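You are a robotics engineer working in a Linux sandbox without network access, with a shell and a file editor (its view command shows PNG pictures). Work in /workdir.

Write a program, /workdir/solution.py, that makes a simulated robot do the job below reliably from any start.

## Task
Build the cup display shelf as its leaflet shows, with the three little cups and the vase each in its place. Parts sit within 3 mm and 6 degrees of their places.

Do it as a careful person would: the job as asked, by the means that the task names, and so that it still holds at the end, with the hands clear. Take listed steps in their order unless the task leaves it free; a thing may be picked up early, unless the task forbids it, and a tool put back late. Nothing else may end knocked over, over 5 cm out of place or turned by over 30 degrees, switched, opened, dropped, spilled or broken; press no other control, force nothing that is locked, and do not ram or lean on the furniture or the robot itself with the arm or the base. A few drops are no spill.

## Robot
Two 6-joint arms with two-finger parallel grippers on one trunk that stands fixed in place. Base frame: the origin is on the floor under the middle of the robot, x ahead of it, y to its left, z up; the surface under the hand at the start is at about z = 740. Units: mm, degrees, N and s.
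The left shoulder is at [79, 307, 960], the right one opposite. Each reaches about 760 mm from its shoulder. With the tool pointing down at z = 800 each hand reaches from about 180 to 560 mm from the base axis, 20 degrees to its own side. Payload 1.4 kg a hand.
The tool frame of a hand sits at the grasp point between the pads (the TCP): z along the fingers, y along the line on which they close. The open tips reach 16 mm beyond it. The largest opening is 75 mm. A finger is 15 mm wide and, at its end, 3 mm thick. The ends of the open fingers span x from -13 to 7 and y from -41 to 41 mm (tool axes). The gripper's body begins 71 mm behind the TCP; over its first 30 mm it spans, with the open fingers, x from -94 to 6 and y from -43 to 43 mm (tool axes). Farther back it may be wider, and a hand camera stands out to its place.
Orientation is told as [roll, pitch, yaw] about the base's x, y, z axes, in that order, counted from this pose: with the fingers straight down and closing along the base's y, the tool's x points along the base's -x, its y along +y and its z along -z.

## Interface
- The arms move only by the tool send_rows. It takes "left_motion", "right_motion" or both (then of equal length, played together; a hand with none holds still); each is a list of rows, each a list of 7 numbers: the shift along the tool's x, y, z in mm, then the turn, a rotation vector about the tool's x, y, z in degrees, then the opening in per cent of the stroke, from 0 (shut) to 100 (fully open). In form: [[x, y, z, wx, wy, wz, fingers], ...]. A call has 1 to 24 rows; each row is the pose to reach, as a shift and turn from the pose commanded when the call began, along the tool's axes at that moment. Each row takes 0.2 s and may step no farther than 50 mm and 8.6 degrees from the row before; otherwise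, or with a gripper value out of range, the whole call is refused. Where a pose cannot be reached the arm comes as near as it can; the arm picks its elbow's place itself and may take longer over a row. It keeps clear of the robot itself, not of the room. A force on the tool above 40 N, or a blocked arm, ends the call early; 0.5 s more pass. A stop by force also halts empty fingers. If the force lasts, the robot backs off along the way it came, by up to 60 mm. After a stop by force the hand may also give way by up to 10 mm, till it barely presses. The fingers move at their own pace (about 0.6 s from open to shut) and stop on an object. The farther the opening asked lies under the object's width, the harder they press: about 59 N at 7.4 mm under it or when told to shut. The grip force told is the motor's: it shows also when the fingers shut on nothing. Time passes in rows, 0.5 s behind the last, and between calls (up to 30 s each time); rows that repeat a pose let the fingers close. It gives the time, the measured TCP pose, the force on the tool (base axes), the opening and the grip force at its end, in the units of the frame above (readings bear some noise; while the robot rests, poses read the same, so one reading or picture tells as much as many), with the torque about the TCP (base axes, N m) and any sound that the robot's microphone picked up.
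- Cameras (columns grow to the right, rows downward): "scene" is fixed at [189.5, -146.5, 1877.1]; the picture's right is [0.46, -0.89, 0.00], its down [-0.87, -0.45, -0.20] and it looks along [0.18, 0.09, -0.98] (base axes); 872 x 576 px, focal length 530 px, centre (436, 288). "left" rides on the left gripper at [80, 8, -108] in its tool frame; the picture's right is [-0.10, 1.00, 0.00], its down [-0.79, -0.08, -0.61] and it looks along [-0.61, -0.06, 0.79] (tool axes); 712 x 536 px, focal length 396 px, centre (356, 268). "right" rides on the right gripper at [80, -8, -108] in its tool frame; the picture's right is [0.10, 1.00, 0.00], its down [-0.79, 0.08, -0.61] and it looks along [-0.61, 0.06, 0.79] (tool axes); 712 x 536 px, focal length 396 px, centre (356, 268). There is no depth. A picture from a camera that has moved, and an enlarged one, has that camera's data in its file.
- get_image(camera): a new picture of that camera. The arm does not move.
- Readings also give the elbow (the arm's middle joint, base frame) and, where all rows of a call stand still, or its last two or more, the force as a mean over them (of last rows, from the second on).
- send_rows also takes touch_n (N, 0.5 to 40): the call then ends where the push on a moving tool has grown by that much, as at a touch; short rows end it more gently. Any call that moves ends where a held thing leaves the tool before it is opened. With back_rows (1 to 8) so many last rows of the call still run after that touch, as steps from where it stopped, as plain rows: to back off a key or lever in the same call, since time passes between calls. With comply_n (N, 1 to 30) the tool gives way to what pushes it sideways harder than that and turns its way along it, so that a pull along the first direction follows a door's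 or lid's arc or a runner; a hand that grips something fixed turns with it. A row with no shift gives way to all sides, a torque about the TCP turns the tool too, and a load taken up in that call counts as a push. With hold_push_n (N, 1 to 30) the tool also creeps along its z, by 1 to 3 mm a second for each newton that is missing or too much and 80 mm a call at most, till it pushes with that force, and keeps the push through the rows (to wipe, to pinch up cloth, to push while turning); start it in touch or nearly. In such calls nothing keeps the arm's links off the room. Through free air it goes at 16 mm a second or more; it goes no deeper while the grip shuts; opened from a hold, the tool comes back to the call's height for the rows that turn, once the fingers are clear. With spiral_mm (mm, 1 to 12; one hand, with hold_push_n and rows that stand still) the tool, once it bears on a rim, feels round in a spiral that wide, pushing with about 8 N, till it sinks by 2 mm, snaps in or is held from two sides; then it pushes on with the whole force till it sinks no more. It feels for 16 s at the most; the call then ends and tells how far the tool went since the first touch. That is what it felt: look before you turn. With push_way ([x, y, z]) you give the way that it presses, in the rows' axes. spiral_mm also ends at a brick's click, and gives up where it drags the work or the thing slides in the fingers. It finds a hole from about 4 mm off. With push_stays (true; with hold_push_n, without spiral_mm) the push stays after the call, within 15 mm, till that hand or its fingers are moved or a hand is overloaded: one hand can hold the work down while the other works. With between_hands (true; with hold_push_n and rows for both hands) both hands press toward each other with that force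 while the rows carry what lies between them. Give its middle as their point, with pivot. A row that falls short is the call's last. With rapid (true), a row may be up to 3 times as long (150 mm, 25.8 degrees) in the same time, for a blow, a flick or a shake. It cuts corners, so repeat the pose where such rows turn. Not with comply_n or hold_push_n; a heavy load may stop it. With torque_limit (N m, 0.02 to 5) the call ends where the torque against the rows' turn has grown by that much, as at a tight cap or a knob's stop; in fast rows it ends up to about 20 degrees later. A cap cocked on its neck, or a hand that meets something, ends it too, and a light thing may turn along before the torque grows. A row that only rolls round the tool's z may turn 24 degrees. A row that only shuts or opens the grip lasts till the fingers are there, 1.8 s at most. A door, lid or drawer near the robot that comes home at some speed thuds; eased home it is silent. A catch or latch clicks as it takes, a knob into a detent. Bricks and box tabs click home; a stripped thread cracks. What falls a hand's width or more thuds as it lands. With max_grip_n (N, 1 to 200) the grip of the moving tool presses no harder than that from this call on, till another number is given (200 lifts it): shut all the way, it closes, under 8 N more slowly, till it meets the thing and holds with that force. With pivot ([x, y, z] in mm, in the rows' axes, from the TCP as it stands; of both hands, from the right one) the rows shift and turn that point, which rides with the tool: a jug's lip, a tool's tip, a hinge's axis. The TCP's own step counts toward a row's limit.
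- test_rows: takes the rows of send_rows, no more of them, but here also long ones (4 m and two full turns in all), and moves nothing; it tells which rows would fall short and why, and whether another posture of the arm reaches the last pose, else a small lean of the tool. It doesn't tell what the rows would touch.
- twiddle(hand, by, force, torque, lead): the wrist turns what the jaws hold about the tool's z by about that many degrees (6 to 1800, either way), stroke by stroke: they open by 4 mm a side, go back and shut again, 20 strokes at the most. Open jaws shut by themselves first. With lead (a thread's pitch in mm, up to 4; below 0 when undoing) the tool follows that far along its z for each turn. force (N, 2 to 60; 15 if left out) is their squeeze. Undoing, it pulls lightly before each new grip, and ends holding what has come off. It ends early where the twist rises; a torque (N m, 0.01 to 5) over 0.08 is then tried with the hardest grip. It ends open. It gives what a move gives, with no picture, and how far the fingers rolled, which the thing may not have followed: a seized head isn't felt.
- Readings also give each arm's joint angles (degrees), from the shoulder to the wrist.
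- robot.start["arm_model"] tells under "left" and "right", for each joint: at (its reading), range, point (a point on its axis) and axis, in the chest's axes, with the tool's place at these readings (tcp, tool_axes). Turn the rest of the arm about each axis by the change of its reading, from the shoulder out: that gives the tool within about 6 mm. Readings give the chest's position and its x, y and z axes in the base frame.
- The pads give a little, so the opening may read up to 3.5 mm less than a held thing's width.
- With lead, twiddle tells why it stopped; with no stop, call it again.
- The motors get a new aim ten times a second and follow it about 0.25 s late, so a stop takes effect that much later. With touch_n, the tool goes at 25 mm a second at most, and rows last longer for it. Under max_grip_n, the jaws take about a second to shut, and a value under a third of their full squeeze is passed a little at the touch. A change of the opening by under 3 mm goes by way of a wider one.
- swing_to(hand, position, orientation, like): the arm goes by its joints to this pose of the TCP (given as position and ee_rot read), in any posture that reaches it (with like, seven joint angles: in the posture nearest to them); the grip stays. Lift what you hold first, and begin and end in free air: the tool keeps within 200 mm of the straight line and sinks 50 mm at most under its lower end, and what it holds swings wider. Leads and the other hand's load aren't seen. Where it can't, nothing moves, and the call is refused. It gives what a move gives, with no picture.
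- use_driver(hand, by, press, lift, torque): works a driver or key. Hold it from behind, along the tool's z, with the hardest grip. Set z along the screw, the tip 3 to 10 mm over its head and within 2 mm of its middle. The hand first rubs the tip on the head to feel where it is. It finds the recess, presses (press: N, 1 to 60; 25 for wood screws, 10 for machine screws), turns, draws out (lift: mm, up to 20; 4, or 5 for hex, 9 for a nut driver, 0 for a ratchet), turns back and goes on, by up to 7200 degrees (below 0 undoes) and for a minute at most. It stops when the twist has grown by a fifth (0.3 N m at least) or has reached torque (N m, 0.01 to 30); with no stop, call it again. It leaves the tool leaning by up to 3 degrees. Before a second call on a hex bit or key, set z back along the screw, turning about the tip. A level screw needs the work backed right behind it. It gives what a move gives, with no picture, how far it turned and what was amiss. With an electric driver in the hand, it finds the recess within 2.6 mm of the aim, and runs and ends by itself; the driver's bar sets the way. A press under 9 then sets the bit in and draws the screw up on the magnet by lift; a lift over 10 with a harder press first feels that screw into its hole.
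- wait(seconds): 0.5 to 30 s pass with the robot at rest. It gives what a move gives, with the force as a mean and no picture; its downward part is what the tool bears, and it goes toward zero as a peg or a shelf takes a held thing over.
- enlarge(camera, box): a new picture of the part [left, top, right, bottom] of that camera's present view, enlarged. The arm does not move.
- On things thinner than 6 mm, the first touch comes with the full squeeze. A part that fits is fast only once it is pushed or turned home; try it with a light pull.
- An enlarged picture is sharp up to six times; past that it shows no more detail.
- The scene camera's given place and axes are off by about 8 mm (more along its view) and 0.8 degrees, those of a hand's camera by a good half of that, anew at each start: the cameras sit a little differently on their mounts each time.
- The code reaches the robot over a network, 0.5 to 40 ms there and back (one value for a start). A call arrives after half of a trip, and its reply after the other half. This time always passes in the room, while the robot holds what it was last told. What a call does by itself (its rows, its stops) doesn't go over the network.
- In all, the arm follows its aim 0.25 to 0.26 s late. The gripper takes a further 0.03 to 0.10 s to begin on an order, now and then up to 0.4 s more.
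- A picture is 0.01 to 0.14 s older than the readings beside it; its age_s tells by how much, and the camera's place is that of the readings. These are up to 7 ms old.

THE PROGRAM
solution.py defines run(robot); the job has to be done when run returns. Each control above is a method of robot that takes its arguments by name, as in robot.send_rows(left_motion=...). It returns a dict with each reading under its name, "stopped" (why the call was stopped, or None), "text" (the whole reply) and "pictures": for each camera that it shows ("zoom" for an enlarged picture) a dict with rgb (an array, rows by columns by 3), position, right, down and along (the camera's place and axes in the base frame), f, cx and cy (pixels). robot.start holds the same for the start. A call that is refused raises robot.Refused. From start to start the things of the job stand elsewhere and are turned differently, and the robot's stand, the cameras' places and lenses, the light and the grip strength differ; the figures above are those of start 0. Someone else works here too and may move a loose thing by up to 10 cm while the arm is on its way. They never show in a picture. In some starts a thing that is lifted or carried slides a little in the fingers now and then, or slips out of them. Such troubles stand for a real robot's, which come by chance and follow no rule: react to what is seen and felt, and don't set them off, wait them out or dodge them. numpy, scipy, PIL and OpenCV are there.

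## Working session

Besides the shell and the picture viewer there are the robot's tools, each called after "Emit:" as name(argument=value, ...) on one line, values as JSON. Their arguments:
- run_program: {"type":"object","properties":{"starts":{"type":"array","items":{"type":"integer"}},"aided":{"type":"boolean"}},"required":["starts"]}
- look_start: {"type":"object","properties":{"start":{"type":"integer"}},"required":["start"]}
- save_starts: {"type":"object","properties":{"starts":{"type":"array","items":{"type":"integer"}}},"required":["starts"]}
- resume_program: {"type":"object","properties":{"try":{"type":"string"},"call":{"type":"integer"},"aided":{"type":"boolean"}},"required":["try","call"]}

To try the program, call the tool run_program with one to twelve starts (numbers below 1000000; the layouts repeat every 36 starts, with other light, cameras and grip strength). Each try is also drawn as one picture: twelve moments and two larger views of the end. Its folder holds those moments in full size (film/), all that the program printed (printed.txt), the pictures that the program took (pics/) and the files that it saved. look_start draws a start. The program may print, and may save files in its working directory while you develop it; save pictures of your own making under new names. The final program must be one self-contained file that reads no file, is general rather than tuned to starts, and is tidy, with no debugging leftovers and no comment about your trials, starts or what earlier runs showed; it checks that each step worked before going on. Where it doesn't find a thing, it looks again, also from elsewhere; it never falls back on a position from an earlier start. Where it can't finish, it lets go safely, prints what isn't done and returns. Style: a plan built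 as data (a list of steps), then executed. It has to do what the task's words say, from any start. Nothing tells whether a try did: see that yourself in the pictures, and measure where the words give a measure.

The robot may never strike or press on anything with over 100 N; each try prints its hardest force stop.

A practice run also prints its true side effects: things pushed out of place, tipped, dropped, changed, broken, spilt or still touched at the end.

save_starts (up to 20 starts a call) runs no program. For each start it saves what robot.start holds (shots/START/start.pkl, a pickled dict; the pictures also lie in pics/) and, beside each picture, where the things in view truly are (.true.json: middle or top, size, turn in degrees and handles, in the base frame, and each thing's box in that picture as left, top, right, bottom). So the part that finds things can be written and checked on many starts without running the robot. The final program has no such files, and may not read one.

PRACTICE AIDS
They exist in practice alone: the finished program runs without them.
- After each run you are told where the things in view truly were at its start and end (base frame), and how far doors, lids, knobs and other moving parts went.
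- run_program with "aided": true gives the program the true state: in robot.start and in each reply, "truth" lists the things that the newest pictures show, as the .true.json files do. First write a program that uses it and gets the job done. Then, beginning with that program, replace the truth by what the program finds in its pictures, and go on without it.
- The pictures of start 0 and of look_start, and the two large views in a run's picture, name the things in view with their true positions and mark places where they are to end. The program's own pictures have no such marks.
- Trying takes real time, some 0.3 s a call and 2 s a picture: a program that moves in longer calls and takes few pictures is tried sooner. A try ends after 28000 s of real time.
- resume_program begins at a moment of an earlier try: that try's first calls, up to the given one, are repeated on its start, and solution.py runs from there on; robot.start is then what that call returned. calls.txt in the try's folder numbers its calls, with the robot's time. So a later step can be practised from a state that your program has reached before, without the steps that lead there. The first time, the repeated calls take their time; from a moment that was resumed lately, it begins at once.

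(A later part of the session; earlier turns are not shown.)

Emit:
run_program(starts=[26,27,28,29,30,31,32,33,34,35])

```text
start 26: the program ran to its end; ended at 1501 s after 718 calls; force stops 0; side effects: none; picture: runs/027_start26/film.png
truly, at the start (base frame, mm): shelf plinth middle [567.0, 40.0, 751.0], turned 99.0 degrees; short upright middle [462.0, 392.0, 783.0], turned -89.0 degrees; short upright middle [462.0, 342.0, 783.0], turned -89.0 degrees; tall upright middle [542.0, 393.0, 817.0], turned -89.0 degrees; short upright middle [543.0, 293.0, 783.0], turned -89.0 degrees; tall upright middle [542.0, 343.0, 817.0], turned -89.0 degrees; short upright middle [543.0, 243.0, 783.0], turned -89.0 degrees; four-slot board middle [706.0, 166.0, 746.0], turned -90.0 degrees; three-slot board middle [691.0, -58.0, 746.0], turned -96.0 degrees; long top board middle [561.0, -212.0, 746.0], turned -5.0 degrees; end crest middle [679.0, 299.0, 760.0], turned -118.0 degrees; end crest middle [536.0, 472.0, 760.0], turned 46.0 degrees; thimble cup middle [452.0, 10.0, 756.0], turned -45.0 degrees; little vase middle [520.0, -321.0, 781.0], turned -40.0 degrees; thimble cup middle [443.0, 106.0, 756.0], turned 58.0 degrees; thimble cup middle [559.0, -401.0, 756.0], turned 108.0 degrees
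truly, at the end (base frame, mm): shelf plinth middle [567.0, 40.0, 751.0], turned 99.0 degrees; short upright middle [558.0, 94.0, 923.0], turned 99.0 degrees; tall upright middle [582.0, -50.0, 890.0], turned -81.0 degrees; short upright middle [569.0, 35.0, 856.0], turned -81.0 degrees; tall upright middle [548.0, 153.0, 823.0], turned -81.0 degrees; four-slot board middle [575.0, -7.0, 823.0], turned -81.0 degrees; three-slot board middle [559.0, 94.0, 890.0], turned -80.0 degrees; long top board middle [570.0, 22.0, 957.0], turned 99.0 degrees; end crest middle [555.0, 116.0, 972.0], turned -81.0 degrees; end crest middle [585.0, -72.0, 972.0], turned -81.0 degrees; thimble cup middle [574.0, -7.0, 845.0], turned 50.0 degrees; thimble cup middle [569.0, 21.0, 979.0], turned -179.0 degrees; little tea tin middle [450.0, -655.0, 753.0], turned -120.0 degrees
top board: stopped in row 13 (right hand): the held thing left the tool; the commanded pose is now the measured one
The shelf is built.

start 27: the program ran to its end; ended at 1524 s after 704 calls; force stops 0; side effects: none; picture: runs/027_start27/film.png
truly, at the start (base frame, mm): shelf plinth middle [419.0, -87.0, 751.0], turned -108.0 degrees; short upright middle [323.0, 339.0, 783.0], turned -75.0 degrees; short upright middle [337.0, 291.0, 783.0], turned -75.0 degrees; tall upright middle [401.0, 360.0, 817.0], turned -75.0 degrees; short upright middle [427.0, 264.0, 783.0], turned -75.0 degrees; tall upright middle [414.0, 312.0, 817.0], turned -75.0 degrees; short upright middle [440.0, 215.0, 783.0], turned -75.0 degrees; four-slot board middle [574.0, 116.0, 746.0], turned -76.0 degrees; three-slot board middle [569.0, -153.0, 746.0], turned -74.0 degrees; long top board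 middle [318.0, -384.0, 746.0], turned -95.0 degrees; end crest middle [638.0, 240.0, 760.0], turned 116.0 degrees; end crest middle [291.0, 41.0, 760.0], turned 115.0 degrees; thimble cup middle [585.0, -453.0, 756.0], turned 110.0 degrees; little vase middle [507.0, -459.0, 781.0], turned 39.0 degrees; thimble cup middle [526.0, -335.0, 756.0], turned 124.0 degrees; thimble cup middle [398.0, -345.0, 756.0], turned 12.0 degrees
truly, at the end (base frame, mm): shelf plinth middle [419.0, -87.0, 751.0], turned -108.0 degrees; short upright middle [403.0, -139.0, 923.0], turned -107.0 degrees; short upright middle [420.0, -82.0, 856.0], turned -107.0 degrees; tall upright middle [385.0, -196.0, 823.0], turned -108.0 degrees; short upright middle [413.0, -105.0, 789.0], turned 72.0 degrees; tall upright middle [447.0, 0.0, 890.0], turned -108.0 degrees; short upright middle [454.0, 23.0, 789.0], turned -108.0 degrees; four-slot board middle [434.0, -41.0, 823.0], turned -108.0 degrees; three-slot board middle [403.0, -139.0, 890.0], turned -107.0 degrees; long top board middle [425.0, -69.0, 957.0], turned 72.0 degrees; end crest middle [396.0, -161.0, 972.0], turned 72.0 degrees; end crest middle [454.0, 22.0, 972.0], turned -108.0 degrees; thimble cup middle [434.0, -42.0, 778.0], turned 117.0 degrees; little vase middle [398.0, -151.0, 803.0], turned -73.0 degrees; thimble cup middle [434.0, -42.0, 845.0], turned 150.0 degrees; thimble cup middle [424.0, -70.0, 979.0], turned 33.0 degrees
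tall right upright: its support does not stand as it did
The shelf is built.

start 28: the program ran to its end; ended at 1573 s after 727 calls; force stops 0; side effects: none; picture: runs/027_start28/film.png
truly, at the start (base frame, mm): shelf plinth middle [338.0, -26.0, 751.0], turned -90.0 degrees; short upright middle [251.0, 387.0, 783.0], turned -98.0 degrees; short upright middle [244.0, 337.0, 783.0], turned -98.0 degrees; tall upright middle [330.0, 375.0, 817.0], turned -98.0 degrees; short upright middle [316.0, 276.0, 783.0], turned -98.0 degrees; tall upright middle [323.0, 326.0, 817.0], turned -98.0 degrees; short upright middle [309.0, 227.0, 783.0], turned -98.0 degrees; four-slot board middle [485.0, 119.0, 746.0], turned -124.0 degrees; three-slot board middle [425.0, -314.0, 746.0], turned 1.0 degrees; long top board middle [231.0, -314.0, 746.0], turned -98.0 degrees; end crest middle [446.0, 510.0, 760.0], turned 61.0 degrees; end crest middle [440.0, 297.0, 760.0], turned -121.0 degrees; thimble cup middle [230.0, -90.0, 756.0], turned -5.0 degrees; little vase middle [440.0, -448.0, 781.0], turned 51.0 degrees; thimble cup middle [481.0, -118.0, 756.0], turned 146.0 degrees; thimble cup middle [369.0, -443.0, 756.0], turned -169.0 degrees
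truly, at the end (base frame, mm): shelf plinth middle [338.0, -26.0, 751.0], turned -90.0 degrees; short upright middle [339.0, -21.0, 856.0], turned 90.0 degrees; short upright middle [339.0, -81.0, 923.0], turned 91.0 degrees; tall upright middle [337.0, 64.0, 890.0], turned -89.0 degrees; short upright middle [338.0, -46.0, 789.0], turned 90.0 degrees; tall upright middle [339.0, -141.0, 823.0], turned 90.0 degrees; short upright middle [338.0, 89.0, 789.0], turned -90.0 degrees; four-slot board middle [338.0, 21.0, 823.0], turned -90.0 degrees; three-slot board middle [339.0, -81.0, 890.0], turned 90.0 degrees; long top board middle [338.0, -8.0, 957.0], turned 91.0 degrees; end crest middle [340.0, -104.0, 972.0], turned 91.0 degrees; end crest middle [336.0, 87.0, 972.0], turned -90.0 degrees; thimble cup middle [337.0, 21.0, 778.0], turned -71.0 degrees; little vase middle [338.0, -93.0, 803.0], turned -89.0 degrees; thimble cup middle [339.0, 20.0, 845.0], turned -70.0 degrees; thimble cup middle [338.0, -9.0, 979.0], turned -146.0 degrees
The shelf is built.

start 29: the program ran to its end; ended at 1302 s after 588 calls; force stops 0; side effects: none; picture: runs/027_start29/film.png
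truly, at the start (base frame, mm): shelf plinth middle [420.0, 124.0, 751.0], turned -100.0 degrees; short upright middle [377.0, 470.0, 783.0], turned -88.0 degrees; short upright middle [379.0, 420.0, 783.0], turned -88.0 degrees; tall upright middle [457.0, 472.0, 817.0], turned -88.0 degrees; short upright middle [461.0, 372.0, 783.0], turned -88.0 degrees; tall upright middle [459.0, 422.0, 817.0], turned -88.0 degrees; short upright middle [462.0, 322.0, 783.0], turned -88.0 degrees; four-slot board middle [536.0, 130.0, 746.0], turned -92.0 degrees; three-slot board middle [378.0, -168.0, 746.0], turned 108.0 degrees; long top board middle [274.0, 106.0, 746.0], turned -109.0 degrees; end crest middle [279.0, 327.0, 760.0], turned -110.0 degrees; end crest middle [543.0, 372.0, 760.0], turned 52.0 degrees; thimble cup middle [278.0, -83.0, 756.0], turned 91.0 degrees; little vase middle [282.0, -287.0, 781.0], turned -96.0 degrees; thimble cup middle [403.0, -333.0, 756.0], turned 111.0 degrees; thimble cup middle [553.0, -104.0, 756.0], turned 102.0 degrees
truly, at the end (base frame, mm): shelf plinth middle [420.0, 124.0, 751.0], turned -100.0 degrees; short upright middle [410.0, 69.0, 923.0], turned -100.0 degrees; short upright middle [421.0, 129.0, 856.0], turned -100.0 degrees; tall upright middle [435.0, 213.0, 890.0], turned -100.0 degrees; short upright middle [416.0, 104.0, 789.0], turned 80.0 degrees; tall upright middle [400.0, 10.0, 823.0], turned -99.0 degrees; short upright middle [439.0, 237.0, 789.0], turned -100.0 degrees; four-slot board middle [428.0, 171.0, 823.0], turned -100.0 degrees; three-slot board middle [410.0, 69.0, 890.0], turned 80.0 degrees; long top board middle [422.0, 141.0, 957.0], turned 80.0 degrees; end crest middle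 [438.0, 235.0, 972.0], turned -99.0 degrees; end crest middle [406.0, 47.0, 972.0], turned 81.0 degrees; thimble cup middle [427.0, 171.0, 778.0], turned 90.0 degrees; little vase middle [408.0, 57.0, 803.0], turned 151.0 degrees; thimble cup middle [428.0, 171.0, 845.0], turned 107.0 degrees; thimble cup middle [422.0, 141.0, 979.0], turned -140.0 degrees
green cup: it does not lie as it did
white cup: out of reach
The shelf is built.

start 30: the program ran to its end; ended at 1462 s after 728 calls; force stops 0; side effects: none; picture: runs/027_start30/film.png
truly, at the start (base frame, mm): shelf plinth middle [464.0, 75.0, 751.0], turned -85.0 degrees; short upright middle [394.0, 514.0, 783.0], turned -98.0 degrees; short upright middle [387.0, 464.0, 783.0], turned -98.0 degrees; tall upright middle [473.0, 503.0, 817.0], turned -98.0 degrees; short upright middle [460.0, 404.0, 783.0], turned -98.0 degrees; tall upright middle [467.0, 453.0, 817.0], turned -98.0 degrees; short upright middle [453.0, 354.0, 783.0], turned -98.0 degrees; four-slot board middle [595.0, 224.0, 746.0], turned -82.0 degrees; three-slot board middle [583.0, -87.0, 746.0], turned -105.0 degrees; long top board middle [431.0, -305.0, 746.0], turned 172.0 degrees; end crest middle [631.0, 373.0, 760.0], turned 19.0 degrees; end crest middle [309.0, 149.0, 760.0], turned 108.0 degrees; thimble cup middle [436.0, -167.0, 756.0], turned 34.0 degrees; little vase middle [578.0, -209.0, 781.0], turned -171.0 degrees; thimble cup middle [340.0, 46.0, 756.0], turned 97.0 degrees; thimble cup middle [591.0, -337.0, 756.0], turned 149.0 degrees
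truly, at the end (base frame, mm): shelf plinth middle [464.0, 75.0, 751.0], turned -85.0 degrees; short upright middle [467.0, 20.0, 923.0], turned -86.0 degrees; short upright middle [465.0, 55.0, 789.0], turned -85.0 degrees; tall upright middle [456.0, 164.0, 890.0], turned -86.0 degrees; short upright middle [463.0, 80.0, 856.0], turned -85.0 degrees; tall upright middle [473.0, -39.0, 823.0], turned 94.0 degrees; short upright middle [455.0, 189.0, 789.0], turned -85.0 degrees; four-slot board middle [460.0, 122.0, 823.0], turned -85.0 degrees; three-slot board middle [468.0, 20.0, 890.0], turned -85.0 degrees; long top board middle [461.0, 92.0, 957.0], turned 94.0 degrees; end crest middle [469.0, -4.0, 972.0], turned -85.0 degrees; end crest middle [454.0, 187.0, 972.0], turned -86.0 degrees; thimble cup middle [460.0, 122.0, 778.0], turned 134.0 degrees; little vase middle [468.0, 8.0, 803.0], turned -140.0 degrees; thimble cup middle [459.0, 123.0, 845.0], turned 135.0 degrees; thimble cup middle [462.0, 93.0, 979.0], turned -120.0 degrees
The shelf is built.

start 31: the program ran to its end; ended at 1531 s after 501 calls; force stops 0; side effects: none; picture: runs/027_start31/film.png
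truly, at the start (base frame, mm): shelf plinth middle [310.0, 21.0, 751.0], turned -93.0 degrees; short upright middle [305.0, 423.0, 783.0], turned -99.0 degrees; short upright middle [297.0, 374.0, 783.0], turned -99.0 degrees; tall upright middle [384.0, 411.0, 817.0], turned -99.0 degrees; short upright middle [368.0, 312.0, 783.0], turned -99.0 degrees; tall upright middle [376.0, 361.0, 817.0], turned -99.0 degrees; short upright middle [361.0, 262.0, 783.0], turned -99.0 degrees; four-slot board middle [432.0, 109.0, 746.0], turned -92.0 degrees; three-slot board middle [430.0, -71.0, 746.0], turned -92.0 degrees; long top board middle [326.0, -284.0, 746.0], turned -72.0 degrees; end crest middle [497.0, 434.0, 760.0], turned 117.0 degrees; end crest middle [472.0, 327.0, 760.0], turned -138.0 degrees; little vase middle [495.0, -402.0, 781.0], turned -83.0 degrees; thimble cup middle [503.0, -471.0, 756.0], turned 149.0 degrees; thimble cup middle [469.0, -232.0, 756.0], turned 156.0 degrees; slotted parts holder middle [333.0, 343.0, 748.0], turned -99.0 degrees
truly, at the end (base frame, mm): shelf plinth middle [310.0, 21.0, 751.0], turned -93.0 degrees; short upright middle [310.0, 26.0, 856.0], turned 88.0 degrees; short upright middle [307.0, -34.0, 923.0], turned 88.0 degrees; tall upright middle [314.0, 111.0, 890.0], turned -93.0 degrees; short upright middle [309.0, 2.0, 789.0], turned -93.0 degrees; tall upright middle [305.0, -93.0, 823.0], turned 87.0 degrees; short upright middle [315.0, 136.0, 789.0], turned -93.0 degrees; four-slot board middle [312.0, 69.0, 823.0], turned -93.0 degrees; three-slot board middle [307.0, -34.0, 890.0], turned -92.0 degrees; long top board middle [311.0, 39.0, 957.0], turned 88.0 degrees; end crest middle [497.0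, 434.0, 760.0], turned 117.0 degrees; end crest middle [472.0, 327.0, 760.0], turned -138.0 degrees; thimble cup middle [184.0, -36.0, 756.0], turned -37.0 degrees; little vase middle [307.0, -46.0, 803.0], turned 172.0 degrees; thimble cup middle [312.0, 68.0, 845.0], turned 84.0 degrees; thimble cup middle [312.0, 69.0, 778.0], turned 31.0 degrees
white cup: there is no way to grip it as it lies
white cup: there is no way to grip it as it lies
white cup: there is no way to grip it as it lies
white cup: there is no way to grip it as it lies
white cup: there is no way to grip it as it lies
white cup: there is no way to grip it as it lies
white cup: there is no way to grip it as it lies
white cup: there is no way to grip it as it lies
white cup: there is no way to grip it as it lies
white cup: there is no way to grip it as it lies
white cup: there is no way to grip it as it lies
white cup: there is no way to grip it as it lies
Not done: white cup, left crest, right crest

start 32: the program ran to its end; ended at 1263 s after 601 calls; force stops 0; side effects: none; picture: runs/027_start32/film.png
truly, at the start (base frame, mm): shelf plinth middle [416.0, -7.0, 751.0], turned -91.0 degrees; short upright middle [435.0, 375.0, 783.0], turned -90.0 degrees; short upright middle [435.0, 325.0, 783.0], turned -90.0 degrees; tall upright middle [515.0, 375.0, 817.0], turned -90.0 degrees; short upright middle [515.0, 275.0, 783.0], turned -90.0 degrees; tall upright middle [515.0, 325.0, 817.0], turned -90.0 degrees; short upright middle [515.0, 225.0, 783.0], turned -90.0 degrees; four-slot board middle [588.0, 87.0, 746.0], turned 84.0 degrees; three-slot board middle [596.0, -117.0, 746.0], turned -83.0 degrees; long top board middle [436.0, -351.0, 746.0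], turned 107.0 degrees; end crest middle [321.0, -41.0, 760.0], turned 28.0 degrees; end crest middle [428.0, 462.0, 760.0], turned 51.0 degrees; thimble cup middle [504.0, -182.0, 756.0], turned -101.0 degrees; little vase middle [600.0, -338.0, 781.0], turned -41.0 degrees; thimble cup middle [293.0, -114.0, 756.0], turned 74.0 degrees; thimble cup middle [565.0, -249.0, 756.0], turned 95.0 degrees
truly, at the end (base frame, mm): shelf plinth middle [416.0, -7.0, 751.0], turned -91.0 degrees; short upright middle [416.0, -2.0, 856.0], turned -91.0 degrees; short upright middle [415.0, -27.0, 789.0], turned -91.0 degrees; tall upright middle [416.0, 83.0, 890.0], turned -91.0 degrees; short upright middle [414.0, -63.0, 923.0], turned -91.0 degrees; tall upright middle [414.0, -122.0, 823.0], turned 89.0 degrees; short upright middle [417.0, 108.0, 789.0], turned -91.0 degrees; four-slot board middle [416.0, 40.0, 823.0], turned 89.0 degrees; three-slot board middle [415.0, -63.0, 890.0], turned -91.0 degrees; long top board middle [416.0, 10.0, 957.0], turned -91.0 degrees; end crest middle [414.0, -86.0, 972.0], turned 88.0 degrees; end crest middle [417.0, 105.0, 972.0], turned 89.0 degrees; thimble cup middle [416.0, 40.0, 778.0], turned -122.0 degrees; little vase middle [414.0, -75.0, 803.0], turned -146.0 degrees; thimble cup middle [415.0, 40.0, 845.0], turned 119.0 degrees; thimble cup middle [416.0, 10.0, 979.0], turned 146.0 degrees
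The shelf is built.

start 33: the program ran to its end; ended at 1329 s after 599 calls; force stops 0; side effects: none; picture: runs/027_start33/film.png
truly, at the start (base frame, mm): shelf plinth middle [357.0, -4.0, 751.0], turned 105.0 degrees; short upright middle [456.0, 422.0, 783.0], turned -102.0 degrees; short upright middle [445.0, 373.0, 783.0], turned -102.0 degrees; tall upright middle [534.0, 405.0, 817.0], turned -102.0 degrees; short upright middle [513.0, 307.0, 783.0], turned -102.0 degrees; tall upright middle [523.0, 356.0, 817.0], turned -102.0 degrees; short upright middle [502.0, 258.0, 783.0], turned -102.0 degrees; four-slot board middle [491.0, 117.0, 746.0], turned -90.0 degrees; three-slot board middle [521.0, -118.0, 746.0], turned -74.0 degrees; long top board middle [272.0, -305.0, 746.0], turned -89.0 degrees; end crest middle [255.0, 260.0, 760.0], turned -1.0 degrees; end crest middle [362.0, 180.0, 760.0], turned -125.0 degrees; thimble cup middle [354.0, -200.0, 756.0], turned -104.0 degrees; little vase middle [546.0, -271.0, 781.0], turned -38.0 degrees; thimble cup middle [367.0, -379.0, 756.0], turned 161.0 degrees; thimble cup middle [438.0, -482.0, 756.0], turned 115.0 degrees
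truly, at the end (base frame, mm): shelf plinth middle [357.0, -4.0, 751.0], turned 105.0 degrees; short upright middle [343.0, 49.0, 923.0], turned 104.0 degrees; short upright middle [358.0, -9.0, 856.0], turned 105.0 degrees; tall upright middle [379.0, -91.0, 890.0], turned 105.0 degrees; short upright middle [352.0, 15.0, 789.0], turned 105.0 degrees; tall upright middle [328.0, 107.0, 823.0], turned -74.0 degrees; short upright middle [386.0, -115.0, 789.0], turned 105.0 degrees; four-slot board middle [369.0, -50.0, 823.0], turned -75.0 degrees; three-slot board middle [343.0, 49.0, 890.0], turned -75.0 degrees; long top board middle [361.0, -21.0, 957.0], turned -76.0 degrees; end crest middle [385.0, -113.0, 972.0], turned -76.0 degrees; end crest middle [338.0, 71.0, 972.0], turned -76.0 degrees; thimble cup middle [369.0, -50.0, 778.0], turned -31.0 degrees; little vase middle [340.0, 62.0, 803.0], turned 153.0 degrees; thimble cup middle [370.0, -51.0, 845.0], turned 40.0 degrees; thimble cup middle [361.0, -21.0, 979.0], turned -172.0 degrees
white cup: it does not lie as it did
The shelf is built.

start 34: the program ran to its end; ended at 751 s after 331 calls; force stops 0; side effects: none; picture: runs/027_start34/film.png
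truly, at the start (base frame, mm): shelf plinth middle [370.0, -60.0, 751.0], turned -84.0 degrees; short upright middle [282.0, 306.0, 783.0], turned -90.0 degrees; short upright middle [282.0, 256.0, 783.0], turned -90.0 degrees; tall upright middle [362.0, 306.0, 817.0], turned -90.0 degrees; short upright middle [362.0, 206.0, 783.0], turned -90.0 degrees; tall upright middle [362.0, 256.0, 817.0], turned -90.0 degrees; short upright middle [361.0, 156.0, 783.0], turned -90.0 degrees; four-slot board middle [225.0, -45.0, 746.0], turned -81.0 degrees; three-slot board middle [482.0, -209.0, 746.0], turned -87.0 degrees; long top board middle [236.0, -273.0, 746.0], turned 89.0 degrees; end crest middle [530.0, 163.0, 760.0], turned 133.0 degrees; end crest middle [477.0, -13.0, 760.0], turned 35.0 degrees; thimble cup middle [329.0, -254.0, 756.0], turned 152.0 degrees; little vase middle [385.0, -523.0, 781.0], turned 5.0 degrees; thimble cup middle [323.0, -351.0, 756.0], turned -101.0 degrees; thimble cup middle [491.0, -374.0, 756.0], turned 168.0 degrees
truly, at the end (base frame, mm): shelf plinth middle [370.0, -60.0, 751.0], turned -84.0 degrees; short upright middle [282.0, 306.0, 783.0], turned -90.0 degrees; short upright middle [282.0, 256.0, 783.0], turned -90.0 degrees; tall upright middle [382.0, -174.0, 823.0], turned -84.0 degrees; short upright middle [372.0, -80.0, 789.0], turned -84.0 degrees; tall upright middle [362.0, 256.0, 817.0], turned -90.0 degrees; four-slot board middle [225.0, -45.0, 746.0], turned -81.0 degrees; three-slot board middle [482.0, -209.0, 746.0], turned -87.0 degrees; long top board middle [236.0, -273.0, 746.0], turned 89.0 degrees; thimble cup middle [365.0, -12.0, 778.0], turned -158.0 degrees; little vase middle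 [377.0, -128.0, 803.0], turned 68.0 degrees; thimble cup middle [323.0, -351.0, 756.0], turned -101.0 degrees; thimble cup middle [491.0, -374.0, 756.0], turned 168.0 degrees; slotted parts holder middle [322.0, 231.0, 748.0], turned -90.0 degrees
four-slot board: the arm falls short
four-slot board: the arm falls short
four-slot board: the arm falls short
four-slot board: the arm falls short
four-slot board: the arm falls short
four-slot board: the arm falls short
four-slot board: the arm falls short
four-slot board: the arm falls short
four-slot board: the arm falls short
four-slot board: the arm falls short
four-slot board: the arm falls short
four-slot board: the arm falls short
Not done: four-slot board, blue cup, tall left upright, second middle upright, three-slot board, top upright, top board, white cup, left crest, right crest

start 35: the program ran to its end; ended at 1563 s after 702 calls; force stops 0; side effects: none; picture: runs/027_start35/film.png
truly, at the start (base frame, mm): shelf plinth middle [414.0, -34.0, 751.0], turned -99.0 degrees; short upright middle [436.0, 337.0, 783.0], turned -75.0 degrees; short upright middle [449.0, 289.0, 783.0], turned -75.0 degrees; tall upright middle [514.0, 358.0, 817.0], turned -75.0 degrees; short upright middle [539.0, 261.0, 783.0], turned -75.0 degrees; tall upright middle [527.0, 310.0, 817.0], turned -75.0 degrees; short upright middle [552.0, 213.0, 783.0], turned -75.0 degrees; four-slot board middle [291.0, 134.0, 746.0], turned 90.0 degrees; three-slot board middle [549.0, -213.0, 746.0], turned -98.0 degrees; long top board middle [496.0, -541.0, 746.0], turned -74.0 degrees; end crest middle [559.0, 180.0, 760.0], turned -71.0 degrees; end crest middle [274.0, -133.0, 760.0], turned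 -55.0 degrees; thimble cup middle [424.0, -265.0, 756.0], turned -7.0 degrees; little vase middle [553.0, -359.0, 781.0], turned -113.0 degrees; thimble cup middle [298.0, -360.0, 756.0], turned 29.0 degrees; thimble cup middle [420.0, -361.0, 756.0], turned -73.0 degrees
truly, at the end (base frame, mm): shelf plinth middle [414.0, -34.0, 751.0], turned -99.0 degrees; short upright middle [432.0, 79.0, 789.0], turned -99.0 degrees; short upright middle [414.0, -29.0, 856.0], turned -99.0 degrees; tall upright middle [397.0, -147.0, 823.0], turned -99.0 degrees; short upright middle [405.0, -88.0, 923.0], turned -99.0 degrees; tall upright middle [427.0, 55.0, 890.0], turned -99.0 degrees; short upright middle [411.0, -54.0, 789.0], turned -99.0 degrees; four-slot board middle [421.0, 13.0, 823.0], turned 81.0 degrees; three-slot board middle [405.0, -88.0, 890.0], turned -99.0 degrees; long top board middle [416.0, -16.0, 957.0], turned 81.0 degrees; end crest middle [559.0, 180.0, 760.0], turned -71.0 degrees; end crest middle [430.0, 78.0, 972.0], turned 82.0 degrees; thimble cup middle [421.0, 13.0, 778.0], turned 117.0 degrees; little vase middle [404.0, -101.0, 803.0], turned 138.0 degrees; thimble cup middle [421.0, 14.0, 845.0], turned 34.0 degrees; thimble cup middle [416.0, -16.0, 979.0], turned -50.0 degrees
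right crest: there is no way to grip it as it lies
right crest: there is no way to grip it as it lies
right crest: there is no way to grip it as it lies
right crest: there is no way to grip it as it lies
right crest: there is no way to grip it as it lies
right crest: there is no way to grip it as it lies
right crest: there is no way to grip it as it lies
right crest: there is no way to grip it as it lies
right crest: there is no way to grip it as it lies
right crest: there is no way to grip it as it lies
right crest: there is no way to grip it as it lies
right crest: there is no way to grip it as it lies
Not done: right crest
```

```bash
cd /workdir && ls && ls runs | tail -30 && wc -l src/*
```

```text
__pycache__
b2.py
b3.py
b4.py
b5.py
b6.py
bench.py
build.py
cal1.pkl
cal1.py
cal2.py
cal3.py
cal4.py
cal5.py
core.py
d1.py
dev.json
dev.py
ed.py
exp1.py
exp2.py
exp3.py
exp4.py
j1.py
j2.py
j3.py
j4.py
j5.py
j6.py
j7.py
kin.py
lg.sh
m.png
meas.py
mont.py
nul.pkl
nul.py
nul2.py
p1.py
p10.py
p11.py
p12.py
p13.py
p14.py
p15.py
p16.py
p17.py
p18.py
p19.py
p2.py
p3.py
p4.py
p5.py
p6.py
p7.py
p8.py
p9.py
pics
rp.py
runs
shots
solution.py
src
src_bak1
src_bak2
src_bak3
src_bak4
src_bak5
src_bak6
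start0
t1.py
t10.py
t11.py
t12.py
t13.py
t14.py
t15.py
t16.py
t17.py
t18.py
t19.py
t2.py
t3.py
t4.py
t5.py
t6.py
t7.py
t8.py
tail.py
tmp
u1.py
u10.py
u11.py
u12.py
u13.py
u14.py
u15.py
u16.py
u17.py
u18.py
u19.py
u2.py
u20.py
u21.py
u22.py
u23.py
u24.py
u25.py
u26.py
u3.py
u4.py
u5.py
u6.py
u7.py
u8.py
u9.py
uns.py
v.py
ves.py
ves2.py
023_start78
023_start81
023_start82
023_start83
023_start84
023_start85
023_start86
023_start87
023_start88
023_start89
024_start86
025_start82
026_start18
026_start19
026_start20
026_start21
026_start22
026_start23
026_start24
026_start25
027_start26
027_start27
027_start28
027_start29
027_start30
027_start31
027_start32
027_start33
027_start34
027_start35
   150 src/a_geom.py
   286 src/b_shapes.py
   238 src/c_vision.py
    78 src/d_belief.py
   594 src/e_world.py
   435 src/f_plan.py
   122 src/g_arm.py
   514 src/h_job.py
  2417 total
```

```bash
cd /workdir && cat src/h_*.py
```

```text
# ---------------------------------------------------------------- the job

class Step:
    """Puts a part on one that is in place, so far along it, or a board on two uprights."""

    def __init__(self, name, shape, on, at=0.0, glaze=None):
        self.name, self.shape, self.on, self.at, self.glaze = name, shape, on, at, glaze

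    def goal(self, placed):
        under = [placed[name] for name in self.on]
        if len(under) == 1:
            pose = under[0].pose @ shift(self.at, 0, under[0].shape.top)
        else:
            level = placed['plinth'].pose
            a, b = [(inv(level) @ p.pose @ (0, 0, p.shape.high, 1))[:3] for p in under]
            pose = level @ shift(*(a + b) / 2) @ turn(Z, np.arctan2(b[1] - a[1], b[0] - a[0]) / DEG)
        return Spot(pose, placed['plinth'], 0 if self.shape.profile is not None else TENON)


PLAN = [
    Step('low left upright', SHORT, on=['plinth'], at=-115),
    Step('low middle upright', SHORT, on=['plinth'], at=20),
    Step('tall right upright', TALL, on=['plinth'], at=115),
    Step('green cup', CUP, on=['plinth'], at=-47.5, glaze='green'),
    Step('vase', VASE, on=['plinth'], at=67.5),
    Step('four-slot board', FOUR_SLOT, on=['low left upright', 'low middle upright']),
    Step('blue cup', CUP, on=['four-slot board'], glaze='blue'),
    Step('tall left upright', TALL, on=['four-slot board'], at=-42.5),
    Step('second middle upright', SHORT, on=['four-slot board'], at=42.5),
    Step('three-slot board', THREE_SLOT, on=['second middle upright', 'tall right upright']),
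    Step('top upright', SHORT, on=['three-slot board']),
    Step('top board', TOP_BOARD, on=['tall left upright', 'top upright']),
    Step('white cup', CUP, on=['top board'], glaze='white'),
    Step('left crest', CREST, on=['top board'], at=-95.5),
    Step('right crest', CREST, on=['top board'], at=95.5),
]

SURVEY = [(330, 400), (560, 380), (560, 90), (330, 90)]
SWEEP = [(x, y) for y in range(570, -571, -190) for x in (300, 530)]
FEELING = [(0, 0), (0, 0), (0, 0), (1.4, 0), (-1.4, 0), (0, 1.4), (0, -1.4)]
TRIES = 12


class Builder:
    def __init__(self, robot):
        self.robot, self.world = robot, World(robot.start)
        self.arms = {hand: Arm(robot, self.world, hand) for hand in self.world.hands}
        self.placed = {'plinth': self.world.plinth}
        self.tries = {step.name: TRIES for step in PLAN}
        self.creep = {}

    # ------------------------------------------------------------ looking

    def look(self, hand=None):
        world, name = self.world, hand.name if hand else 'scene'
        view = View(world, self.robot.get_image(camera=name)['pictures'][name], hand)
        if hand and hand.width > 70 and not world.kit_area:
            world.find_camera(view)
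        world.study(view)
        world.detect_missing(view)
        world.map_table(view)
        return view

    def look_at(self, target, distance, used, subjects=(), hands=None):
        """Looks at a point with a free hand, from a place that differs from the ones used."""
        hands = hands or [hand for hand in self.world.hands if not hand.part]
        (_, q), hand = min(((viewpoint(self.world, hand, target, distance, used, subjects), hand) for hand in hands),
                           key=lambda choice: choice[0][0] + 2 * self.parked(choice[1]))
        if q is not None:
            used.append((hand.pose(q) @ hand.mount.value)[:3, 3])
            with contextlib.suppress(Setback):
                self.go(hand, q, 75)
                self.look(hand)

    def watch(self, hand, tool, used):
        """Brings the other hand's camera to where it shows the held part and what it stands on at this tool pose."""
        world, part, other = self.world, hand.part, self.world.other(hand)
        skin = moved(tool @ hand.carried(), part.shape.skin)
        under = [p for p in world.standing() if p.shape.distance(moved(inv(p.pose), skin)).min() < 2.5]
        beside = np.r_[[hand.q], hand.readings(Spot.stages(tool, hand.grasp.depth))]
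        used.append(hand.camera()[0][:3, 3])
        _, q = viewpoint(world, other, part.middle, 290, used, [part] + under, beside)
        if q is not None and not other.part:
            used.append((other.pose(q) @ other.mount.value)[:3, 3])
            with contextlib.suppress(Setback):
                self.arms[other].travel(q)
        if not hand.part:
            raise Setback('it has slipped out')

    def look_on(self, hand):
        """Looks with the other hand, if that is near by."""
        if not self.parked(self.world.other(hand)):
            self.look(self.world.other(hand))

    def survey(self):
        world, used = self.world, []
        self.clear_hands()
        self.look()
        for hand in world.hands:
            for x, y in SURVEY:
                self.look_at((x, y * hand.side, TABLE), 420, used, hands=[hand])
        world.fix_frame()
        world.find_walls()
        self.search(world.parts)
        world.find_walls()

    def search(self, parts, everywhere=True):
        """Looks where these parts went missing and then over the whole table, till they are found."""
        used = []

        def look_for(wanted, target, far):
            missing = [part for part in wanted if not part.found]
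            if missing:
                self.look_at(target, far + self.world.floor - TABLE, used)
            for part in missing:
                if part.found and part.fallen:
                    part.confirmed = False
                    self.make_sure(part)
                part.fallen |= not part.found and not part.support and bool(part.shape.grips)

        for part in parts:
            for far in (300, 230, 400, 260) if part.missed_at is not None else ():
                look_for([part], (*part.missed_at[:2], min(part.missed_at[2], TABLE + far / 6)), far)
        for far, area in ((300, WORK_AREA), (380, WIDER_AREA)) if everywhere else ():
            self.world.area = area
            for place in SWEEP:
                look_for(parts, (*place, TABLE), far)
        self.world.area = WORK_AREA

    def sighted(self, part):
        """Whether a picture confirms a part where it is believed to be; looks from other sides if need be."""
        used = []
        for far in (230, 280, 200):
            if part.found and not part.confirmed:
                self.look_at(part.middle, far, used, [part])
        return part.confirmed

    def make_sure(self, part):
        """Gives a part up as lost unless it is sighted; or rather its support, if that is gone too."""
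        base = self.world.base_of(part)
        if not self.sighted(part) and part.found:
            base.confirmed = False
            if base is not part and self.sighted(base):
                self.world.lose(part)
            else:
                self.world.lose(base, fallen=base is part)
        return part.found

    def check_shelf(self):
        """Makes sure of the parts in the shelf that are in doubt; tells whether there were any."""
        doubtful = [part for part in self.placed.values() if part.found and not part.confirmed and not part.hand]
        for part in doubtful:
            self.make_sure(part)
        return bool(doubtful)

    def still_there(self, hand, parts):
        """Looks whether these parts stand where they are believed to; hidden ones have the benefit of the doubt."""
        self.look(hand)
        fits = [part.last_fit for part in parts if part.last_fit]
        if parts[0].found and (any(fit.good for fit in fits) or sum(fit.count for fit in fits) < 40):
            return True
        parts[0].confirmed = False
        return False

    # ------------------------------------------------------------ moving

    @staticmethod
    def parked(hand):
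        return np.abs(hand.q - hand.parking).max() < 5

    def park(self, hand):
        if not self.parked(hand):
            self.arms[hand].travel(hand.parking)

    def clear_hands(self):
        for hand in self.world.hands * 2:
            with contextlib.suppress(Setback):
                self.park(hand)

    def go(self, hand, q, opening=None):
        """Takes a hand through free air, once the other has made way."""
        self.park(self.world.other(hand))
        if opening is not None:
            self.arms[hand].opening = opening
        self.arms[hand].travel(q)

    def blame(self, tool, trouble):
        """A setback which later plans try to avoid by another grasp."""
        self.world.failures.append(tool)
        return Setback(trouble)

    def approach(self, part, leg):
        """Brings the open fingers up to a part, and sees that it still lies there with room round it."""
        world, hand, grasp, planned = self.world, leg.hand, leg.grasp, part.pose
        arm = self.arms[hand]
        self.go(hand, arm.readings(planned @ grasp.back(grasp.depth + HOVER)), grasp.opening)
        for near in (False, True):
            if near:
                arm.slide(part.pose @ grasp.back(grasp.depth))
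            seen = self.still_there(hand, [part])
            change = between(planned, part.pose)
            same = length(change[:3]) < 12 and length(change[3:]) < 8
            room = Obstacles(world, hand, world.standing(part)).way_in(part.pose @ grasp.pose, grasp) > 1
            if not (seen and same and room):
                if near:
                    arm.slide(hand.pose() @ shift(0, 0, -HOVER))
                if self.make_sure(part) and length(between(planned, part.pose)[:3]) < 3:
                    raise self.blame(planned @ grasp.pose, 'it is hard to get at from this side')
                raise Setback('it does not lie as it did')

    def pick(self, part, leg):
        world, hand, grasp = self.world, leg.hand, leg.grasp
        arm, tool, pads = self.arms[hand], part.pose @ grasp.pose, PAD + grid([0], (-20, 20), [0])
        arm.ease(part.pose @ grasp.back(grasp.depth), 1.0, pads)
        arm.slide(tool, free=False)
        if length(between(tool, hand.pose())[:3]) < 8:
            arm.ease(tool, 1.3, pads, free=False)
        trouble = 'the fingers do not get round it'
        if length(between(tool, hand.pose())[:3]) < 4.5:
            arm.jaws(0, max_grip_n=part.shape.squeeze)
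            trouble = None if -4.5 < hand.width - grasp.width < 2.5 else f'the fingers shut at {hand.width:.0f} mm'
        if trouble:
            self.back_off(hand, grasp)
            world.shake(world.base_of(part), 3, 2)
            raise self.blame(tool, trouble)
        world.take(hand, part, grasp)
        self.lift(hand, LIFT)
        self.inspect(hand)

    def lift(self, hand, height):
        """Raises a hand, at first by little, so that tenons come straight out of their slots."""
        start = hand.pose()
        if hand.part.shape.profile is None:
            self.arms[hand].slide(shift(0, 0, 13) @ start, free=False)
        self.arms[hand].slide(shift(0, 0, height) @ start, free=False)

    def back_off(self, hand, grasp):
        """Opens the fingers and draws them off a part."""
        arm = self.arms[hand]
        arm.jaws(grasp.opening, max_grip_n=200)
        arm.slide(hand.pose() @ shift(0, 0, -grasp.depth - HOVER), free=False)

    def inspect(self, hand, support=None):
        """Sees how the part lies in the fingers, in which it may have slid, and that its support is still there."""
        hand.grip.loosen([0.25, 0.05, 0.25, 0.1, 0.5, 0.1])
        self.look_on(hand)
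        if not self.still_there(hand, self.world.family(support) if support else [hand.part]) and support:
            self.make_sure(support)
            raise Setback('its support does not stand as it did')

    def put(self, part, leg, goal):
        """Sets the held part down at a spot; goal() tells that spot's pose as it is known at the time."""
        world, hand, spot, feet = self.world, part.hand, leg.spot, part.shape.feet
        arm, planned, used = self.arms[hand], goal(), []

        def tool(up, aside=(0, 0)):
            return shift(0, 0, up) @ goal() @ shift(*aside, 0) @ leg.twin @ inv(hand.carried())

        def miss():
            """How far the part's feet lie off to the side at most, and how high they are on average."""
            off = moved(part.pose @ inv(leg.twin), feet) - moved(goal(), feet)
            return length(off[:, :2]).max(), off[:, 2].mean()

        def line_up(up, new_view):
            """Holds the part over its place; on a support, the other hand looks on."""
            for count in range(5):
                arm.ease(tool(up), 0.6, moved(hand.carried() @ inv(leg.twin), feet))
                if count == 0 and new_view and spot.support:
                    self.watch(hand, tool(0), used)
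                self.inspect(hand)
                if self.check_shelf():
                    raise Setback('the shelf needed another look')
                if miss()[0] < (0.95 if spot.support else 4) and abs(miss()[1] - up) < 3:
                    break

        def press(up, aside=(0, 0)):
            arm.slide(tool(up, aside), free=False)
            if spot.support:
                world.shake(spot.support, 0.3, 0.15)
            return miss()[1]

        def seat(first):
            """Lowers the part till it is down or comes to bear; tells how high it stays."""
            height = press(first)
            for deep in (2, 4.5, 7):
                if height < 1.2:
                    break
                before, height = height, press(-deep)
                if before - 0.5 < height < 3:
                    break
            return height

        def insert():
            for count, aside in enumerate(FEELING):
                line_up(spot.entry + 4.5, count in (0, 2))
                if any(press(spot.entry - deep, aside) < spot.entry - 2.8 for deep in (5, 7)):
                    return seat(-0.7)
            return spot.entry

        def stand():
            for count in range(4):
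                line_up(4.5, count == 0)
                height = seat(0)
                if not spot.support:
                    break
                self.inspect(hand)
                if miss()[0] < 0.95:
                    break
            return height

        if spot.support:
            part.haunts = part.haunts[:1] + [(spot.support, inv(spot.support.pose) @ planned)]
        self.go(hand, arm.readings(tool(LIFT)))
        self.inspect(hand, spot.support)
        if length(between(planned, goal())[:3]) > 12:
            raise Setback('its support has been moved')
        if part.last_fit and not part.last_fit.good and part.last_fit.count > 60:
            self.watch(hand, tool(0), used)
            self.inspect(hand)
        height = insert() if spot.entry else stand()
        if height > 4.2:
            failed = tool(0)
            self.lift(hand, LIFT - height)
            raise self.blame(failed, 'it does not go home')
        if spot.entry:
            world.leave(part, spot.support, goal(), SEATED)
        else:
            turned = part.shape.profile is not None and abs(goal()[2, 2]) > 0.9
            level = shift(*(part.pose @ inv(leg.twin) - goal())[:2, 3], 0) @ goal()
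            world.leave(part, spot.support, level, STOOD if turned else LAID)
        self.back_off(hand, hand.grasp)
        self.look(hand)
        self.look_on(hand)

    def transfer(self, part, leg, step=None, final=False):
        """Carries out one leg of a plan.

        A cup or vase creeps a little as the fingers let go; that is learnt, in the tool's axes, and allowed for.
        """
        support = leg.spot.support
        local = inv(support.pose) @ leg.spot.pose if support else leg.spot.pose

        def goal():
            return step.goal(self.placed).pose if final else support.pose @ local if support else local

        if not part.hand:
            self.approach(part, leg)
            if step and part not in self.candidates(step):
                raise Setback('from near by it has another colour')
            self.pick(part, leg)
        axes, creep = (goal() @ leg.twin @ leg.grasp.pose)[:3, :3], self.creep.get(part.shape, np.zeros(3))
        self.put(part, leg, lambda: shift(*-axes[:2] @ creep, 0) @ goal())
        if not self.make_sure(part):
            raise Setback('it has not stayed where it was put')
        off = (part.pose - goal())[:2, 3]
        if final and not leg.spot.entry and length(off) < 4:
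            self.creep[part.shape] = creep + 0.6 * off @ axes[:2]

    def shove(self, part, hand, first, last):
        """Pushes a part along with the shut fingers."""
        arm = self.arms[hand]
        self.go(hand, arm.readings(first @ shift(0, 0, -2 * HOVER)), 0)
        if self.still_there(hand, [part]):
            arm.slide(first @ shift(0, 0, -12))
            arm.ease(first, 1.5, PAD[None], free=False)
            arm.slide(last, free=False)
            arm.slide(hand.pose() @ shift(0, 0, -2 * HOVER), free=False)
            part.guess.value = last @ inv(first) @ part.pose
            self.world.lose(part)

    def make_way(self, part, goal):
        """Frees a part that cannot be gripped.

        Less room is left to a wall, or a loose thing next to it is put aside, or the part is shoved into the open;
        failing that, a part of the shelf is taken off for as long as it takes to fetch this one.
        """
        world, others = self.world, self.world.standing(part)
        shut_in = not can_lift(world, part, others)
        if shut_in and world.ease_walls(part):
            return
        shove, frees = (None, False) if part.support else plan_shove(world, part)
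        near = [p for p in others if shut_in and p.shape.grips and length(p.middle - part.middle) < 260]
        for blocker in sorted(near, key=lambda p: (p in self.placed.values(), length(p.middle - part.middle))):
            built_in, rest = blocker in self.placed.values(), [p for p in others if p is not blocker]
            if built_in and frees:
                break
            aside = can_lift(world, part, rest) and plan_transfer(world, blocker, None, rest + [part], shun=part.middle)
            if aside:
                later = rest + [Imagined(blocker.shape, blocker.pose)]
                self.transfer(blocker, aside[1][0])
                early = built_in and plan_transfer(world, part, goal, world.standing(part), later + [blocker])
                if early:
                    self.transfer(part, early[1][0])
                return
        if shove:
            self.shove(part, *shove)

    # ------------------------------------------------------------ the steps

    def candidates(self, step):
        """The parts that may serve for a step."""
        if step.name in self.placed:
            return [self.placed[step.name]]
        parts = [p for p in self.world.parts if p.shape is step.shape and p not in self.placed.values()]
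        if step.glaze and self.world.cup(step.glaze) in parts:
            parts = [self.world.cup(step.glaze)]
        return [p for p in parts if p.hand] or parts

    def think_ahead(self):
        """Plays the steps through in the mind, and fetches now whatever the growing shelf would shut in."""
        world = self.world
        placed, later = dict(self.placed), world.standing()
        for step in PLAN if world.plinth.found else ():
            goal = step.goal(placed)
            parts = [p for p in self.candidates(step) if p in later]
            if parts:
                plans = {p: plan_transfer(world, p, goal, [t for t in later if t is not p]) for p in parts}
                part = min(parts, key=lambda p: cost_of(plans[p]))
                later.remove(part)
                for _ in range(4):
                    hard = cost_of(plans[part]) > HARD and part.found
                    early = plan_transfer(world, part, goal, world.standing(part), later) if hard else None
                    if cost_of(early) >= cost_of(plans[part]) - 1:
                        break
                    with self.recovering(step.name):
                        self.transfer(part, early[1][0], step)
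                    self.put_aside()
                    plans[part] = plan_transfer(world, part, goal, later)
            placed[step.name] = Imagined(step.shape, goal.pose)
            later.append(placed[step.name])

    def in_place(self, step, part, within):
        off = between(step.goal(self.placed).pose, part.pose)
        turned = step.shape.profile is None and abs(off[5]) > 4
        return part.found and not part.hand and length(off[:3]) < within and length(off[3:5]) < 4 and not turned

    def done(self, step):
        return step.name in self.placed and self.in_place(step, self.placed[step.name], 2.9)

    @contextlib.contextmanager
    def recovering(self, name):
        """After a setback, whatever has gone missing is looked for where it was."""
        try:
            yield
        except Setback as setback:
            print(f'{name}: {setback}')
            self.search([p for p in self.world.parts if not p.found and not p.support], everywhere=False)

    def attempt(self, step):
        """One try at a step, planned from what is known now."""
        world = self.world
        self.tries[step.name] -= 1
        self.search([world.plinth] + [world.base_of(p) for p in self.candidates(step) if not p.found])
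        if self.check_shelf() or self.done(step):
            return
        goal = step.goal(self.placed)
        plans = {p: plan_transfer(world, p, goal, world.standing(p)) for p in self.candidates(step) if p.found}
        if not plans or not world.plinth.found:
            for name in [step.name] if world.plinth.found else self.tries:
                self.tries[name] -= TRIES // 3
            raise Setback('it is not to be seen')
        part = min(plans, key=lambda p: (cost_of(plans[p]) - HARD * p.fallen, not p.fallen))
        if not plans[part]:
            part.confirmed = bool(part.hand)
            if not part.hand and self.make_sure(part) and not self.done(step):
                self.make_way(part, goal)
            raise Setback('there is no way to grip it as it lies')
        for leg in plans[part][1]:
            self.transfer(part, leg, step, leg.spot is goal)
        if self.in_place(step, part, min(step.shape.leeway + 0.2 * (TRIES - 1 - self.tries[step.name]), 2.5)):
            self.placed[step.name] = part

    def build(self):
        """Works on the first step that is not done, as long as there is one; then looks the shelf over."""
        for _ in range(3):
            while step := next((s for s in PLAN if not self.done(s) and self.tries[s.name] > 0), None):
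                if any(earlier.name not in self.placed for earlier in PLAN[:PLAN.index(step)]):
                    return
                with self.recovering(step.name):
                    self.attempt(step)
            self.review()
            if all(self.done(step) for step in PLAN):
                return

    def review(self):
        """Looks the shelf over from several sides."""
        used = []
        for part in self.placed.values():
            part.confirmed = False
        for along, high in ((-70, 150), (70, 150), (0, 60)):
            self.look_at((self.world.plinth.pose @ (along, 0, high, 1))[:3], 280, used)
        for part in self.placed.values():
            self.make_sure(part)

    def put_aside(self):
        """Sets down what a hand still holds."""
        for hand in self.world.hands * 3:
            plan = hand.part and plan_transfer(self.world, hand.part, None, self.world.standing())
            if plan:
                with self.recovering(hand.part.name):
                    self.transfer(hand.part, plan[1][0])


def run(robot):
    builder = Builder(robot)
    builder.survey()
    builder.think_ahead()
    builder.build()
    builder.put_aside()
    builder.clear_hands()
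    missing = [step.name for step in PLAN if not builder.done(step)]
    print('Not done: ' + ', '.join(missing) if missing else 'The shelf is built.')
```

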